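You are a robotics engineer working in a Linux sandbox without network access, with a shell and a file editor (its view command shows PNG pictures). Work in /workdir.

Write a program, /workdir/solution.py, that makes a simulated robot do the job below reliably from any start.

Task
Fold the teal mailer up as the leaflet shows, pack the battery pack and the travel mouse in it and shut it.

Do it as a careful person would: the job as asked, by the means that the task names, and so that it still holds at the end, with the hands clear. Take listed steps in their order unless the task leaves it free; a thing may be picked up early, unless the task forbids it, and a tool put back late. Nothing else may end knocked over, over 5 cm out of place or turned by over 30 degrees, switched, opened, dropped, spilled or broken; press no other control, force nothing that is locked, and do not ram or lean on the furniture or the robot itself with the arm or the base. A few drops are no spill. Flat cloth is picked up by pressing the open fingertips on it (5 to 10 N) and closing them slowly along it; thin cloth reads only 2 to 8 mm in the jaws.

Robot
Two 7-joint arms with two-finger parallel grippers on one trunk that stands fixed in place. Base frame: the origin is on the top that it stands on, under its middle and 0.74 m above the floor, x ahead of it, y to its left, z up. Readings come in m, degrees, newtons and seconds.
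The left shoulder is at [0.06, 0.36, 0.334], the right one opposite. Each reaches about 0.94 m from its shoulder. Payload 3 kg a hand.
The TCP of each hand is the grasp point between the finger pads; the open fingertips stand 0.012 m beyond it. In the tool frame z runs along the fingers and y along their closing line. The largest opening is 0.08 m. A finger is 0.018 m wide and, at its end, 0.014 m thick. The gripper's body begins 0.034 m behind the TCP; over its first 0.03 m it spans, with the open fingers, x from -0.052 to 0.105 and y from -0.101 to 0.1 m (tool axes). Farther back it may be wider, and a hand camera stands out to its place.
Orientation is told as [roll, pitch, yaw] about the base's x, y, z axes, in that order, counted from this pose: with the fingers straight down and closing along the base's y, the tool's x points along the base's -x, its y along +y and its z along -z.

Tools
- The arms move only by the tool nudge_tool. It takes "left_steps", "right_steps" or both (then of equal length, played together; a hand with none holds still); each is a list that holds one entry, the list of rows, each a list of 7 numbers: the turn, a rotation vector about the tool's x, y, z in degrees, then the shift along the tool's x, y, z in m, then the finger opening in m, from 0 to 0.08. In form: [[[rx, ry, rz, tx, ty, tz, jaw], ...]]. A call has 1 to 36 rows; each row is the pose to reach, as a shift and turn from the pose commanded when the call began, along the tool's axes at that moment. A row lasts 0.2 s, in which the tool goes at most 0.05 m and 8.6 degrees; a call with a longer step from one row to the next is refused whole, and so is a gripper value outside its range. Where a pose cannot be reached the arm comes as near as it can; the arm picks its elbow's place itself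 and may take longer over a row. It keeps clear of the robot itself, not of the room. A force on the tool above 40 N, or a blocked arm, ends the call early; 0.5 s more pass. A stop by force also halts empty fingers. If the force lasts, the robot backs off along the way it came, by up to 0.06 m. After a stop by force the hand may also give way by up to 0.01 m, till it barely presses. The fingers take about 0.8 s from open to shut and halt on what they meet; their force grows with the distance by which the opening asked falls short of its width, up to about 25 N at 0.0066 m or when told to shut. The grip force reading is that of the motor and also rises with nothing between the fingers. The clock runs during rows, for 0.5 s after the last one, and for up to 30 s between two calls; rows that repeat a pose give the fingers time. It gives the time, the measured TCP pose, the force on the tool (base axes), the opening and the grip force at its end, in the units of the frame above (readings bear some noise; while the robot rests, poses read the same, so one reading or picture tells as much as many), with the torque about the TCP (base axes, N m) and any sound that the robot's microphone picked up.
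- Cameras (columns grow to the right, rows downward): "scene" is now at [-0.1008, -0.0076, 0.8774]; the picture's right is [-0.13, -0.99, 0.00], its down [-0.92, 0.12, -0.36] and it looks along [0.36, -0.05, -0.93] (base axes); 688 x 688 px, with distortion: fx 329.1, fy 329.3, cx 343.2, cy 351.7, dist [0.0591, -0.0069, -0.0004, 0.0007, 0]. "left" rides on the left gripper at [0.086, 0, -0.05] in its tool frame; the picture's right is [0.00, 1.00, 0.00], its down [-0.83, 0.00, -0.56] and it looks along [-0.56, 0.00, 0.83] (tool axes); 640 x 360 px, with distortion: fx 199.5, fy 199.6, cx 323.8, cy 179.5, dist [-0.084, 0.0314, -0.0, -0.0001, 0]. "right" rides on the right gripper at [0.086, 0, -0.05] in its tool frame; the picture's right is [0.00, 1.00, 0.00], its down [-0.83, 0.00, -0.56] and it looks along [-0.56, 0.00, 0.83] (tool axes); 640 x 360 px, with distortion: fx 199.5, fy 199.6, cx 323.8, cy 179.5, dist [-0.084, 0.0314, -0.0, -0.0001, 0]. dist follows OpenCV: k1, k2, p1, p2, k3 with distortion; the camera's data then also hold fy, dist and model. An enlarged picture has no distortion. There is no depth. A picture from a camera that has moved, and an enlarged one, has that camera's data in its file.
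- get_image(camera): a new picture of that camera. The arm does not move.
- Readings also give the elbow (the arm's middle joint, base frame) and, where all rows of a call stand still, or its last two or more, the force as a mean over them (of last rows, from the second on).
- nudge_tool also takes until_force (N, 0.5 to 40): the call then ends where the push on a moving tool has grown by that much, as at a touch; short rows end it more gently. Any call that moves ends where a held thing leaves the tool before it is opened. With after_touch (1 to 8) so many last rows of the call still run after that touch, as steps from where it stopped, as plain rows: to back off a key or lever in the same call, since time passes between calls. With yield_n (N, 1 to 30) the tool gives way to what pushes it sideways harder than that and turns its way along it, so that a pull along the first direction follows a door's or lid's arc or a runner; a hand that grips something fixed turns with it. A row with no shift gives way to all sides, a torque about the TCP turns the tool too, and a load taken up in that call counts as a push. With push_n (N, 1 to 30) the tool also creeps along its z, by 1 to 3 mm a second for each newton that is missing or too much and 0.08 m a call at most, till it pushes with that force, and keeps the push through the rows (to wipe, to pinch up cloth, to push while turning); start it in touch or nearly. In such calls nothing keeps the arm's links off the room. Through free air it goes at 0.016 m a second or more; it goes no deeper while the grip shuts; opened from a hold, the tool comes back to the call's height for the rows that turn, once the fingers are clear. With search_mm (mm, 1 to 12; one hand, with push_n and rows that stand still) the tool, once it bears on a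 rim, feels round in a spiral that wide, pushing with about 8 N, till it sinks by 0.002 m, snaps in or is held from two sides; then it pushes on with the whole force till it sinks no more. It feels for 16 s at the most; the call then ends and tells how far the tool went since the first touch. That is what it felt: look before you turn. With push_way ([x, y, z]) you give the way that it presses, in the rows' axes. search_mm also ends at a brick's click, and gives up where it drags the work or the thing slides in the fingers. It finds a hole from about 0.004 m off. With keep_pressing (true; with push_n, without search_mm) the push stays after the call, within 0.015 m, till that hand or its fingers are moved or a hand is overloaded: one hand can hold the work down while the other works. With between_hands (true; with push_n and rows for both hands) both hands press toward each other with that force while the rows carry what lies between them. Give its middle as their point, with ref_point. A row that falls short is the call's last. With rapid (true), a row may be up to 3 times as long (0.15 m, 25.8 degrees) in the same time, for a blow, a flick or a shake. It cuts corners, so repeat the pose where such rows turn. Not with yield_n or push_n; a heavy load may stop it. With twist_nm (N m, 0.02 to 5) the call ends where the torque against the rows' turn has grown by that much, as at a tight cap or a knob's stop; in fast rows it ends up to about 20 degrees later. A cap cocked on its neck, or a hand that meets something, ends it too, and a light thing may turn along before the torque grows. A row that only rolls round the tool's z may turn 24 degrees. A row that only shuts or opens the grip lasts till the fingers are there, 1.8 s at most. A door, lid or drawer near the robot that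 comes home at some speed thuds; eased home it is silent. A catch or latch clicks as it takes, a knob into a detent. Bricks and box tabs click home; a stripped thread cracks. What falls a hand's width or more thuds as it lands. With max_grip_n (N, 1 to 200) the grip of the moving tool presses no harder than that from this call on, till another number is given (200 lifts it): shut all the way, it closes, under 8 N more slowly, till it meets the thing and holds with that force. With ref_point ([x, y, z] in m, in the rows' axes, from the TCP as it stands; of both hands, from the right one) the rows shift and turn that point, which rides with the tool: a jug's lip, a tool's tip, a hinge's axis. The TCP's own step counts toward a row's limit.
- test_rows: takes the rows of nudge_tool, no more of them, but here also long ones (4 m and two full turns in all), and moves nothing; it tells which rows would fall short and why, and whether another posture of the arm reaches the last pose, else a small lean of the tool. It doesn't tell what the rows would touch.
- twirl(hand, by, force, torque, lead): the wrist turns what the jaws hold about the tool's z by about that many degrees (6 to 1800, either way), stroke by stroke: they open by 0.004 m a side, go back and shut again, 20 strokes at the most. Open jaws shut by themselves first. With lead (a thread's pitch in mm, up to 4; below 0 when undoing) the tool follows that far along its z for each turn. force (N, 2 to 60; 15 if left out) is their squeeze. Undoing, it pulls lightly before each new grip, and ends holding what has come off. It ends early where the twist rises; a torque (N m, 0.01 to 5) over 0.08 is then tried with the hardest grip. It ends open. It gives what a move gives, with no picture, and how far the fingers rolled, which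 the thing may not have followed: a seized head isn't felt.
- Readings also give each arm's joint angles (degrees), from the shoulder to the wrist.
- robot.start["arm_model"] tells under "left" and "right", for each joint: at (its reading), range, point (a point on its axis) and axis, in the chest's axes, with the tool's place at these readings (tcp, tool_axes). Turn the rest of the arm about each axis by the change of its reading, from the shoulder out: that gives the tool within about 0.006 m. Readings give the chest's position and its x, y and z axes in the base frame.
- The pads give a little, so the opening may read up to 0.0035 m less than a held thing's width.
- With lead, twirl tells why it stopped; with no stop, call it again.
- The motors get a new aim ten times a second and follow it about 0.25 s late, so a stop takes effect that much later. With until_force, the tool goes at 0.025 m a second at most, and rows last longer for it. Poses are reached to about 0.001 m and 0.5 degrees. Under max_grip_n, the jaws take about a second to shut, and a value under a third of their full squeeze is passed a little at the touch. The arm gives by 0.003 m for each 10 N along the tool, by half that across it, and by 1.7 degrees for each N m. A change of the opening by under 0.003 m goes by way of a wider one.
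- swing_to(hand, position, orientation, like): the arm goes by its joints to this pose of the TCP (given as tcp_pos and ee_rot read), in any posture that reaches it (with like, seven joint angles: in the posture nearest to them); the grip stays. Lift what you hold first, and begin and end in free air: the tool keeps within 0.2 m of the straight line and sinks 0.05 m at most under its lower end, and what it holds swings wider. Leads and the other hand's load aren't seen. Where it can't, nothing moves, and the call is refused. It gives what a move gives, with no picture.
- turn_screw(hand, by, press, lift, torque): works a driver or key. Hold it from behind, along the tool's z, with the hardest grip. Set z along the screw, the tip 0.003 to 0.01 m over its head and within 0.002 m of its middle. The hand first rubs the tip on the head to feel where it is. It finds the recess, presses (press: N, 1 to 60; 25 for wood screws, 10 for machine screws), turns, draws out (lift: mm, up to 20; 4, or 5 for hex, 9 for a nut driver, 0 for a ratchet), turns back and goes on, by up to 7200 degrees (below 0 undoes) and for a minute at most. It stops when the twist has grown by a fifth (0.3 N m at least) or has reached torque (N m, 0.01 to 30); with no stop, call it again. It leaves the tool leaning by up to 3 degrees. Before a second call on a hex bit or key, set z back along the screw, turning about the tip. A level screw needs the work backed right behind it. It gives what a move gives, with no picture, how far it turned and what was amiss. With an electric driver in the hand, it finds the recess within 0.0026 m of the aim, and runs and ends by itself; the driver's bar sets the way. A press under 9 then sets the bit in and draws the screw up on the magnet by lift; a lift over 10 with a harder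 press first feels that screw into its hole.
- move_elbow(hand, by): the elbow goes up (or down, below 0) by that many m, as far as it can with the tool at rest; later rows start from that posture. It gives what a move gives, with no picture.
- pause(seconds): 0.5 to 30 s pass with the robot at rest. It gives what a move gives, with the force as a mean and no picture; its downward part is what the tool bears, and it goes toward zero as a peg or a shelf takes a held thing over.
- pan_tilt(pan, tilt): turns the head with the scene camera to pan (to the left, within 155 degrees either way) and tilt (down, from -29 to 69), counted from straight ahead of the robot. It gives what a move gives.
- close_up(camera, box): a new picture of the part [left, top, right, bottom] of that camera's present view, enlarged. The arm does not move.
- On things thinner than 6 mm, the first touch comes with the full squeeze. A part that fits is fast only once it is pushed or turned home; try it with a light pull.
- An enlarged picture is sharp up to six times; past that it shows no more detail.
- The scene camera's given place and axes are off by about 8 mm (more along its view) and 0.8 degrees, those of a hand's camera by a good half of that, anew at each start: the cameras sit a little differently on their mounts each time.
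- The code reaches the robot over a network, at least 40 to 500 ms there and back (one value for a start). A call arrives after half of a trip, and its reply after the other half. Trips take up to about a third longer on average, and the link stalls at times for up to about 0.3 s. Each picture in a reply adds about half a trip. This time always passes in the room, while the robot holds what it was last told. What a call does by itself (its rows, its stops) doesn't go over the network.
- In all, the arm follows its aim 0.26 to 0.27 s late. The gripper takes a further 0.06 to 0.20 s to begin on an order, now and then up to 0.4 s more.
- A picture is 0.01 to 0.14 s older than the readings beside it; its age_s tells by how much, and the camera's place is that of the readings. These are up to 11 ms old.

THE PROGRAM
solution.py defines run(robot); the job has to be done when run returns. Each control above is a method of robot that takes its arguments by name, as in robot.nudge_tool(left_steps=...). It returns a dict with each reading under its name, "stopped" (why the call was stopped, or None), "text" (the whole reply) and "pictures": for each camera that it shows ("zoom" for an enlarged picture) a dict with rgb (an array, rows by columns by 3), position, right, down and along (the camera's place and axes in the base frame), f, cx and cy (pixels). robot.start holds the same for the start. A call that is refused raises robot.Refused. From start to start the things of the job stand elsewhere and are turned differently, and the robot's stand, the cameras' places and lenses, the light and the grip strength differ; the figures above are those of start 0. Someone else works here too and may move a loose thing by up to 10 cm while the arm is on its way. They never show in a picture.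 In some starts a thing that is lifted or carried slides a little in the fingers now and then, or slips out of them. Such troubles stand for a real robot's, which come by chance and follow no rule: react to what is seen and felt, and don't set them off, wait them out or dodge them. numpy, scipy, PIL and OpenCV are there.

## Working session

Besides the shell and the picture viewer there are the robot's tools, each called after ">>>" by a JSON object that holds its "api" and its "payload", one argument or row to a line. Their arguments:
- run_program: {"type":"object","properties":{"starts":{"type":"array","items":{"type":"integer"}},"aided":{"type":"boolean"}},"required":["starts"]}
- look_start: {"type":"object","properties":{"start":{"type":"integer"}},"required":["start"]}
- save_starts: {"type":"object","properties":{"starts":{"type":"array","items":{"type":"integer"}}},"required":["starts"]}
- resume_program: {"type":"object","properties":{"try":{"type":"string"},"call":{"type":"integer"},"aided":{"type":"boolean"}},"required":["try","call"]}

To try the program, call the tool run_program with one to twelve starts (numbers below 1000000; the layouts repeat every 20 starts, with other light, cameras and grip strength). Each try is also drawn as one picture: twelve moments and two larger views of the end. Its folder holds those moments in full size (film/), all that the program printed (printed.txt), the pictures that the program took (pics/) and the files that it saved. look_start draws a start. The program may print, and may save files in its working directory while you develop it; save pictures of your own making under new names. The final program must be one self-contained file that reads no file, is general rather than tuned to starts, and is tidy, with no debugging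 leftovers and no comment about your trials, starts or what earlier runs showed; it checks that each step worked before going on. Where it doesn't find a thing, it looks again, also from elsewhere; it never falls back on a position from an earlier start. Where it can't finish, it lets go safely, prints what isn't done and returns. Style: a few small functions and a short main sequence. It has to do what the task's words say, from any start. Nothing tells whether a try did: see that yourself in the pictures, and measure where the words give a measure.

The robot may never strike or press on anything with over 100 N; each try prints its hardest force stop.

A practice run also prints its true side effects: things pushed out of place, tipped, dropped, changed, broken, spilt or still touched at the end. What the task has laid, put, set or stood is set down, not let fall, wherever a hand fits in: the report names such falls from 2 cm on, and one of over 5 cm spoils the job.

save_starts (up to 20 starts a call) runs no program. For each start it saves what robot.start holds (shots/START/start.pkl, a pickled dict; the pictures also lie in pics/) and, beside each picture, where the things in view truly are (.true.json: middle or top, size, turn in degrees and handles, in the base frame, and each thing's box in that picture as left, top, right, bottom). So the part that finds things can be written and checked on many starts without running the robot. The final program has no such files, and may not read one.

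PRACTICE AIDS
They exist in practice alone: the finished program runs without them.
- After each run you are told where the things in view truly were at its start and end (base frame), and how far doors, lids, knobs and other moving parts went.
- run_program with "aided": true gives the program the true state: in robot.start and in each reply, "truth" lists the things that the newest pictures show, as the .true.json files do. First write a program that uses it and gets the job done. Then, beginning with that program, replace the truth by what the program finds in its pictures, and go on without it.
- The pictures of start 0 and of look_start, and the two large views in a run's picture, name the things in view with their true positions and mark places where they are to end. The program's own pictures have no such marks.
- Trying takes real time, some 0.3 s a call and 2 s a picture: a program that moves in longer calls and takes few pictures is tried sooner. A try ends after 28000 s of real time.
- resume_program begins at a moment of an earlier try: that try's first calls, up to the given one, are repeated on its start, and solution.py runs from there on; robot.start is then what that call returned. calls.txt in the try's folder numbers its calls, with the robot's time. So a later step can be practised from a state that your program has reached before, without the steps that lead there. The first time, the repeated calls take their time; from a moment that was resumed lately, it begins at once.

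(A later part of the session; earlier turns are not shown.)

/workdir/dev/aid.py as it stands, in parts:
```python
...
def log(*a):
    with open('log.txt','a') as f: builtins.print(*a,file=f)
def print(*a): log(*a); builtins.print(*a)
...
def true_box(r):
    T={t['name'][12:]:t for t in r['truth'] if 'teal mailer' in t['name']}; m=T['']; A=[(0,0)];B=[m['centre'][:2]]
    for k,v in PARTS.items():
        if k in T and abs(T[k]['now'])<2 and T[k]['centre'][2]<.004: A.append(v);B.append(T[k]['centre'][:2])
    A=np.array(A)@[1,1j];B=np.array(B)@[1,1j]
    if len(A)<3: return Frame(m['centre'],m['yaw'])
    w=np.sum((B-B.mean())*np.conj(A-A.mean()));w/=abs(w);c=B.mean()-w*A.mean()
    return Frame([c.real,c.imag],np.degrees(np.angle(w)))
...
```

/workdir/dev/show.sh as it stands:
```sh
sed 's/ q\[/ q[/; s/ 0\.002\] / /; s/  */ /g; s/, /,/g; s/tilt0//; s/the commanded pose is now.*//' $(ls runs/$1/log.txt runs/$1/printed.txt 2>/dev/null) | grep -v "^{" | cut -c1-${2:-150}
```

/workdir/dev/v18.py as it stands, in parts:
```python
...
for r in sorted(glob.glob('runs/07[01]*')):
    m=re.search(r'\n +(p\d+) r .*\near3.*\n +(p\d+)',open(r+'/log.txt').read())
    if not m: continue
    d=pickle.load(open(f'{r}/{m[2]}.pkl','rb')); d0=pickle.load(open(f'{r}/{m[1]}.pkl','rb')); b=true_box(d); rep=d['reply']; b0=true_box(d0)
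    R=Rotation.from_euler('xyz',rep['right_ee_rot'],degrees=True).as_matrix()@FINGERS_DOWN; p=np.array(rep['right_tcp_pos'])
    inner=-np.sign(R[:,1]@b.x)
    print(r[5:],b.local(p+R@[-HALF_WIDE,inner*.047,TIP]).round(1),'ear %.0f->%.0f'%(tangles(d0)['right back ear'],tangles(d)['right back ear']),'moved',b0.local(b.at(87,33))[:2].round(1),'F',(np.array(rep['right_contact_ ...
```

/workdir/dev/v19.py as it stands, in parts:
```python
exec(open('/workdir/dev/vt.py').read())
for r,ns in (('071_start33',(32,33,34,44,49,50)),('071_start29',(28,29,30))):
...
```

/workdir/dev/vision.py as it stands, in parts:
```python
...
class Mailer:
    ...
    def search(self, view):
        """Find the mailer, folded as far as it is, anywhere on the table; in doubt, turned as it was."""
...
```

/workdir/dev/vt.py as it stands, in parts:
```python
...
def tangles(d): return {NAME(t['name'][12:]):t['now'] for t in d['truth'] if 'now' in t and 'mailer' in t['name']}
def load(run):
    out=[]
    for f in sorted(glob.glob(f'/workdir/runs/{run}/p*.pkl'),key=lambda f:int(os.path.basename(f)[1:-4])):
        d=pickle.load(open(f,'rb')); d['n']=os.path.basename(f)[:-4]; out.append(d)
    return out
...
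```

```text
truly, parts that move: teal mailer left inner wall turns from 90 (shut) to 0 (open) degrees: 0 at the start, 0 to 105.2 on the way, 90.1 at the end; teal mailer front wall turns from 90 (shut) to 0 (open) degrees: 0 at the start, 0 to 147.2 on the way, 89.4 at the end; teal mailer left wall top turns from 90 (shut) to 0 (open) degrees: 0 at the start, -0.2 to 98.6 on the way, 89.2 at the end; teal mailer left front ear turns from 90 (shut) to 0 (open) degrees: -0 at the start, -25.5 to 162.9 on the way, 89.5 at the end; teal mailer right front ear turns from 90 (shut) to 0 (open) degrees: -0 at the start, -25.5 to 163 on the way, 89.5 at the end; teal mailer left outer wall turns from 90 (shut) to 0 (open) degrees: -0 at the start, -0 to 90.4 on the way, 89.5 at the end; teal mailer left back ear turns from 90 (shut) to 0 (open) degrees: 0 at the start, 0 to 164.6 on the way, 89.5 at the end; teal mailer left lid wing turns from 90 (shut) to 0 (open) degrees: 0 at the start, 0 to 163.8 on the way, 94.6 at the end
The mailer is folded, packed and shut.

start 70: the program ran to its end; ended at 980 s after 488 calls; force stops 0; side effects: none; picture: runs/081_start70/film.png
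truly, at the start (base frame, m): teal mailer middle [0.255, -0.092, 0.002], turned 103.0 degrees; battery pack middle [0.289, 0.181, 0.008], turned -7.0 degrees; teal mailer inside top [0.251, -0.093, 0.003], turned 103.0 degrees; travel mouse middle [0.305, -0.43, 0.013], turned 96.0 degrees; teal mailer left inner wall middle [0.296, -0.273, 0.002], turned to 0.0 degrees (shut 90.0, open 0.0); teal mailer left wall top middle [0.289, -0.242, 0.002], turned to 0.0 degrees (shut 90.0, open 0.0); teal mailer left front ear middle [0.36, -0.182, 0.002], turned to -0.0 degrees (shut 90.0, open 0.0); teal mailer left outer wall middle [0.282, -0.21, 0.002], turned to -0.0 degrees (shut 90.0, open 0.0); teal mailer left back ear middle [0.2, -0.219, 0.002], turned to 0.0 degrees (shut 90.0, open 0.0); teal mailer front wall middle [0.336, -0.074, 0.002], turned to 0.0 degrees (shut 90.0, open 0.0)
truly, at the end (base frame, m): teal mailer middle [0.399, 0.0, 0.002], turned -90.0 degrees; teal mailer right wall top middle [0.399, -0.088, 0.061], turned to 88.5 degrees (shut 90.0, open 0.0); teal mailer left wall top middle [0.399, 0.087, 0.061], turned to 89.0 degrees (shut 90.0, open 0.0); teal mailer right outer wall middle [0.399, -0.091, 0.031], turned to 89.5 degrees (shut 90.0, open 0.0); teal mailer left outer wall middle [0.399, 0.091, 0.031], turned to 89.5 degrees (shut 90.0, open 0.0); teal mailer right inner wall middle [0.399, -0.084, 0.032], turned to 90.8 degrees (shut 90.0, open 0.0); teal mailer left inner wall middle [0.399, 0.084, 0.032], turned to 90.3 degrees (shut 90.0, open 0.0); teal mailer right lid wing middle [0.4, -0.077, 0.037], turned to 96.3 degrees (shut 90.0, open 0.0); teal mailer left lid wing middle [0.401, 0.077, 0.037], turned to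 95.8 degrees (shut 90.0, open 0.0); teal mailer lid middle [0.4, 0.0, 0.058], turned to 92.0 degrees (shut 90.0, open 0.0); teal mailer back wall middle [0.453, 0.0, 0.031], turned to 90.6 degrees (shut 90.0, open 0.0); teal mailer tuck flap middle [0.348, 0.0, 0.03], turned to 87.5 degrees (shut 90.0, open 0.0); teal mailer front wall middle [0.345, 0.0, 0.031], turned to 89.9 degrees (shut 90.0, open 0.0); red trackball ball middle [0.146, -0.561, 0.024], turned 171.0 degrees; small white dish middle [0.146, -0.561, 0.01], turned 171.0 degrees
truly, parts that move: teal mailer left inner wall turns from 90 (shut) to 0 (open) degrees: 0 at the start, 0 to 108.1 on the way, 90.3 at the end; teal mailer left wall top turns from 90 (shut) to 0 (open) degrees: 0 at the start, -0.2 to 98.3 on the way, 89 at the end; teal mailer left front ear turns from 90 (shut) to 0 (open) degrees: -0 at the start, -27.9 to 163.5 on the way, 89.5 at the end; teal mailer left outer wall turns from 90 (shut) to 0 (open) degrees: -0 at the start, -0 to 90.4 on the way, 89.5 at the end; teal mailer left back ear turns from 90 (shut) to 0 (open) degrees: 0 at the start, 0 to 164.8 on the way, 89.5 at the end; teal mailer front wall turns from 90 (shut) to 0 (open) degrees: 0 at the start, 0 to 146.8 on the way, 89.9 at the end; teal mailer right front ear turns from 90 (shut) to 0 (open) degrees: -0 at the start, -27.9 to 160 on the way, 89.5 at the end; teal mailer right inner wall turns from 90 (shut) to 0 (open) degrees: 0 at the start, 0 to 112.3 on the way, 90.8 at the end
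The mailer is folded, packed and shut.

start 72: the program ran to its end; ended at 550 s after 248 calls; force stops 0; side effects: none; picture: runs/081_start72/film.png
truly, at the start (base frame, m): teal mailer middle [0.277, -0.026, 0.002], turned 120.0 degrees; battery pack middle [0.238, 0.323, 0.008], turned -106.0 degrees; teal mailer inside top [0.273, -0.028, 0.003], turned 120.0 degrees; travel mouse middle [0.305, -0.38, 0.013], turned 96.0 degrees; teal mailer left inner wall middle [0.369, -0.187, 0.002], turned to 0.0 degrees (shut 90.0, open 0.0); teal mailer left wall top middle [0.353, -0.159, 0.002], turned to 0.0 degrees (shut 90.0, open 0.0); teal mailer left front ear middle [0.403, -0.082, 0.002], turned to -0.0 degrees (shut 90.0, open 0.0); teal mailer left outer wall middle [0.337, -0.131, 0.002], turned to -0.0 degrees (shut 90.0, open 0.0); teal mailer left back ear middle [0.261, -0.163, 0.002], turned to 0.0 degrees (shut 90.0, open 0.0); teal mailer front wall middle [0.349, 0.015, 0.002], turned to 0.0 degrees (shut 90.0, open 0.0); teal mailer right front ear middle [0.293, 0.111, 0.002], turned to -0.0 degrees (shut 90.0, open 0.0); teal mailer left lid wing middle [0.183, -0.196, 0.002], turned to 0.0 degrees (shut 90.0, open 0.0); teal mailer back wall middle [0.204, -0.068, 0.002], turned to -0.0 degrees (shut 90.0, open 0.0)
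truly, at the end (base frame, m): teal mailer middle [0.383, 0.061, 0.039], turned -127.0 degrees; battery pack middle [0.238, 0.323, 0.008], turned -106.0 degrees; teal mailer inside top [0.386, 0.059, 0.038], turned -127.0 degrees; travel mouse middle [0.305, -0.38, 0.013], turned 96.0 degrees; teal mailer left front ear middle [0.434, 0.133, 0.082], turned to 87.4 degrees (shut 90.0, open 0.0); teal mailer right front ear middle [0.329, -0.009, 0.083], turned to 86.8 degrees (shut 90.0, open 0.0); teal mailer front wall middle [0.368, 0.073, 0.099], turned to 87.3 degrees (shut 90.0, open 0.0); teal mailer left inner wall middle [0.478, 0.115, 0.084], turned to 53.5 degrees (shut 90.0, open 0.0); teal mailer left wall top middle [0.487, 0.143, 0.074], turned to 55.3 degrees (shut 90.0, open 0.0); teal mailer left outer wall middle [0.462, 0.139, 0.055], turned to 50.5 degrees (shut 90.0, open 0.0); teal mailer right outer wall middle [0.311, -0.036, 0.04], turned to 0.0 degrees (shut 90.0, open 0.0); teal mailer right wall top middle [0.292, -0.062, 0.04], turned to -0.4 degrees (shut 90.0, open 0.0); teal mailer right inner wall middle [0.272, -0.088, 0.04], turned to 0.3 degrees (shut 90.0, open 0.0); teal mailer right back ear middle [0.383, -0.049, 0.028], turned to 86.7 degrees (shut 90.0, open 0.0); teal mailer left back ear middle [0.488, 0.093, 0.027], turned to 87.1 degrees (shut 90.0, open 0.0); teal mailer right lid wing middle [0.444, -0.11, 0.004], turned to 1.1 degrees (shut 90.0, open 0.0)
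truly, parts that move: teal mailer left inner wall turns from 90 (shut) to 0 (open) degrees: 0 at the start, 0 to 95 on the way, 53.5 at the end; teal mailer left wall top turns from 90 (shut) to 0 (open) degrees: 0 at the start, -0.2 to 98.5 on the way, 55.3 at the end; teal mailer left front ear turns from 90 (shut) to 0 (open) degrees: -0 at the start, -23.3 to 164.5 on the way, 87.4 at the end; teal mailer left outer wall turns from 90 (shut) to 0 (open) degrees: -0 at the start, -0 to 90.1 on the way, 50.5 at the end; teal mailer left back ear turns from 90 (shut) to 0 (open) degrees: 0 at the start, 0 to 165.6 on the way, 87.1 at the end; teal mailer front wall turns from 90 (shut) to 0 (open) degrees: 0 at the start, 0 to 146.4 on the way, 87.3 at the end; teal mailer right front ear turns from 90 (shut) to 0 (open) degrees: -0 at the start, -23.3 to 164.1 on the way, 86.8 at the end; teal mailer left lid wing turns from 90 (shut) to 0 (open) degrees: 0 at the start, 0 to 1.3 on the way, 1.1 at the end
Stopped: an inner wall did not come down against its outer wall. Not done: the back wall and the left side, the right side, packing the battery pack, packing the travel mouse, the left wing, the tuck and the right wing, shutting the lid.

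start 77: the program ran to its end; ended at 911 s after 460 calls; force stops 0; side effects: none; picture: runs/081_start77/film.png
truly, at the start (base frame, m): teal mailer middle [0.305, -0.087, 0.002], turned 103.0 degrees; battery pack middle [0.339, 0.166, 0.008], turned 170.0 degrees; teal mailer inside top [0.301, -0.088, 0.003], turned 103.0 degrees; travel mouse middle [0.305, -0.48, 0.013], turned 96.0 degrees; teal mailer front wall middle [0.386, -0.068, 0.002], turned to 0.0 degrees (shut 90.0, open 0.0); teal mailer right front ear middle [0.36, 0.04, 0.002], turned to -0.0 degrees (shut 90.0, open 0.0); teal mailer left inner wall middle [0.348, -0.268, 0.002], turned to 0.0 degrees (shut 90.0, open 0.0); teal mailer left front ear middle [0.411, -0.176, 0.002], turned to -0.0 degrees (shut 90.0, open 0.0); teal mailer left wall top middle [0.34, -0.236, 0.002], turned to 0.0 degrees (shut 90.0, open 0.0); teal mailer right outer wall middle [0.278, 0.03, 0.002], turned to -0.0 degrees (shut 90.0, open 0.0); teal mailer left outer wall middle [0.333, -0.204, 0.002], turned to -0.0 degrees (shut 90.0, open 0.0); teal mailer right wall top middle [0.27, 0.062, 0.002], turned to 0.0 degrees (shut 90.0, open 0.0)
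truly, at the end (base frame, m): teal mailer middle [0.398, -0.002, 0.002], turned -91.0 degrees; teal mailer right wall top middle [0.397, -0.089, 0.061], turned to 88.1 degrees (shut 90.0, open 0.0); teal mailer left wall top middle [0.399, 0.086, 0.061], turned to 88.4 degrees (shut 90.0, open 0.0); teal mailer right outer wall middle [0.397, -0.093, 0.031], turned to 89.5 degrees (shut 90.0, open 0.0); teal mailer left outer wall middle [0.399, 0.089, 0.031], turned to 89.5 degrees (shut 90.0, open 0.0); teal mailer right inner wall middle [0.397, -0.085, 0.032], turned to 91.2 degrees (shut 90.0, open 0.0); teal mailer right lid wing middle [0.399, -0.079, 0.037], turned to 95.2 degrees (shut 90.0, open 0.0); teal mailer left inner wall middle [0.399, 0.082, 0.032], turned to 90.9 degrees (shut 90.0, open 0.0); teal mailer left lid wing middle [0.4, 0.076, 0.037], turned to 95.5 degrees (shut 90.0, open 0.0); teal mailer lid middle [0.399, -0.002, 0.058], turned to 91.8 degrees (shut 90.0, open 0.0); teal mailer back wall middle [0.452, -0.002, 0.031], turned to 90.7 degrees (shut 90.0, open 0.0); teal mailer tuck flap middle [0.347, -0.001, 0.03], turned to 87.7 degrees (shut 90.0, open 0.0); teal mailer front wall middle [0.344, -0.001, 0.031], turned to 89.7 degrees (shut 90.0, open 0.0); red trackball ball middle [0.101, -0.564, 0.024], turned 166.0 degrees
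truly, parts that move: teal mailer front wall turns from 90 (shut) to 0 (open) degrees: 0 at the start, 0 to 146.8 on the way, 89.7 at the end; teal mailer right front ear turns from 90 (shut) to 0 (open) degrees: -0 at the start, -24.4 to 162.7 on the way, 89.5 at the end; teal mailer left inner wall turns from 90 (shut) to 0 (open) degrees: 0 at the start, 0 to 107.9 on the way, 90.9 at the end; teal mailer left front ear turns from 90 (shut) to 0 (open) degrees: -0 at the start, -24.4 to 162.4 on the way, 89.5 at the end; teal mailer left wall top turns from 90 (shut) to 0 (open) degrees: 0 at the start, -0.2 to 93.4 on the way, 88.4 at the end; teal mailer right outer wall turns from 90 (shut) to 0 (open) degrees: -0 at the start, -0 to 90.5 on the way, 89.5 at the end; teal mailer left outer wall turns from 90 (shut) to 0 (open) degrees: -0 at the start, -0 to 90.5 on the way, 89.5 at the end; teal mailer right wall top turns from 90 (shut) to 0 (open) degrees: 0 at the start, -0.4 to 90.4 on the way, 88.1 at the end
The mailer is folded, packed and shut.
```

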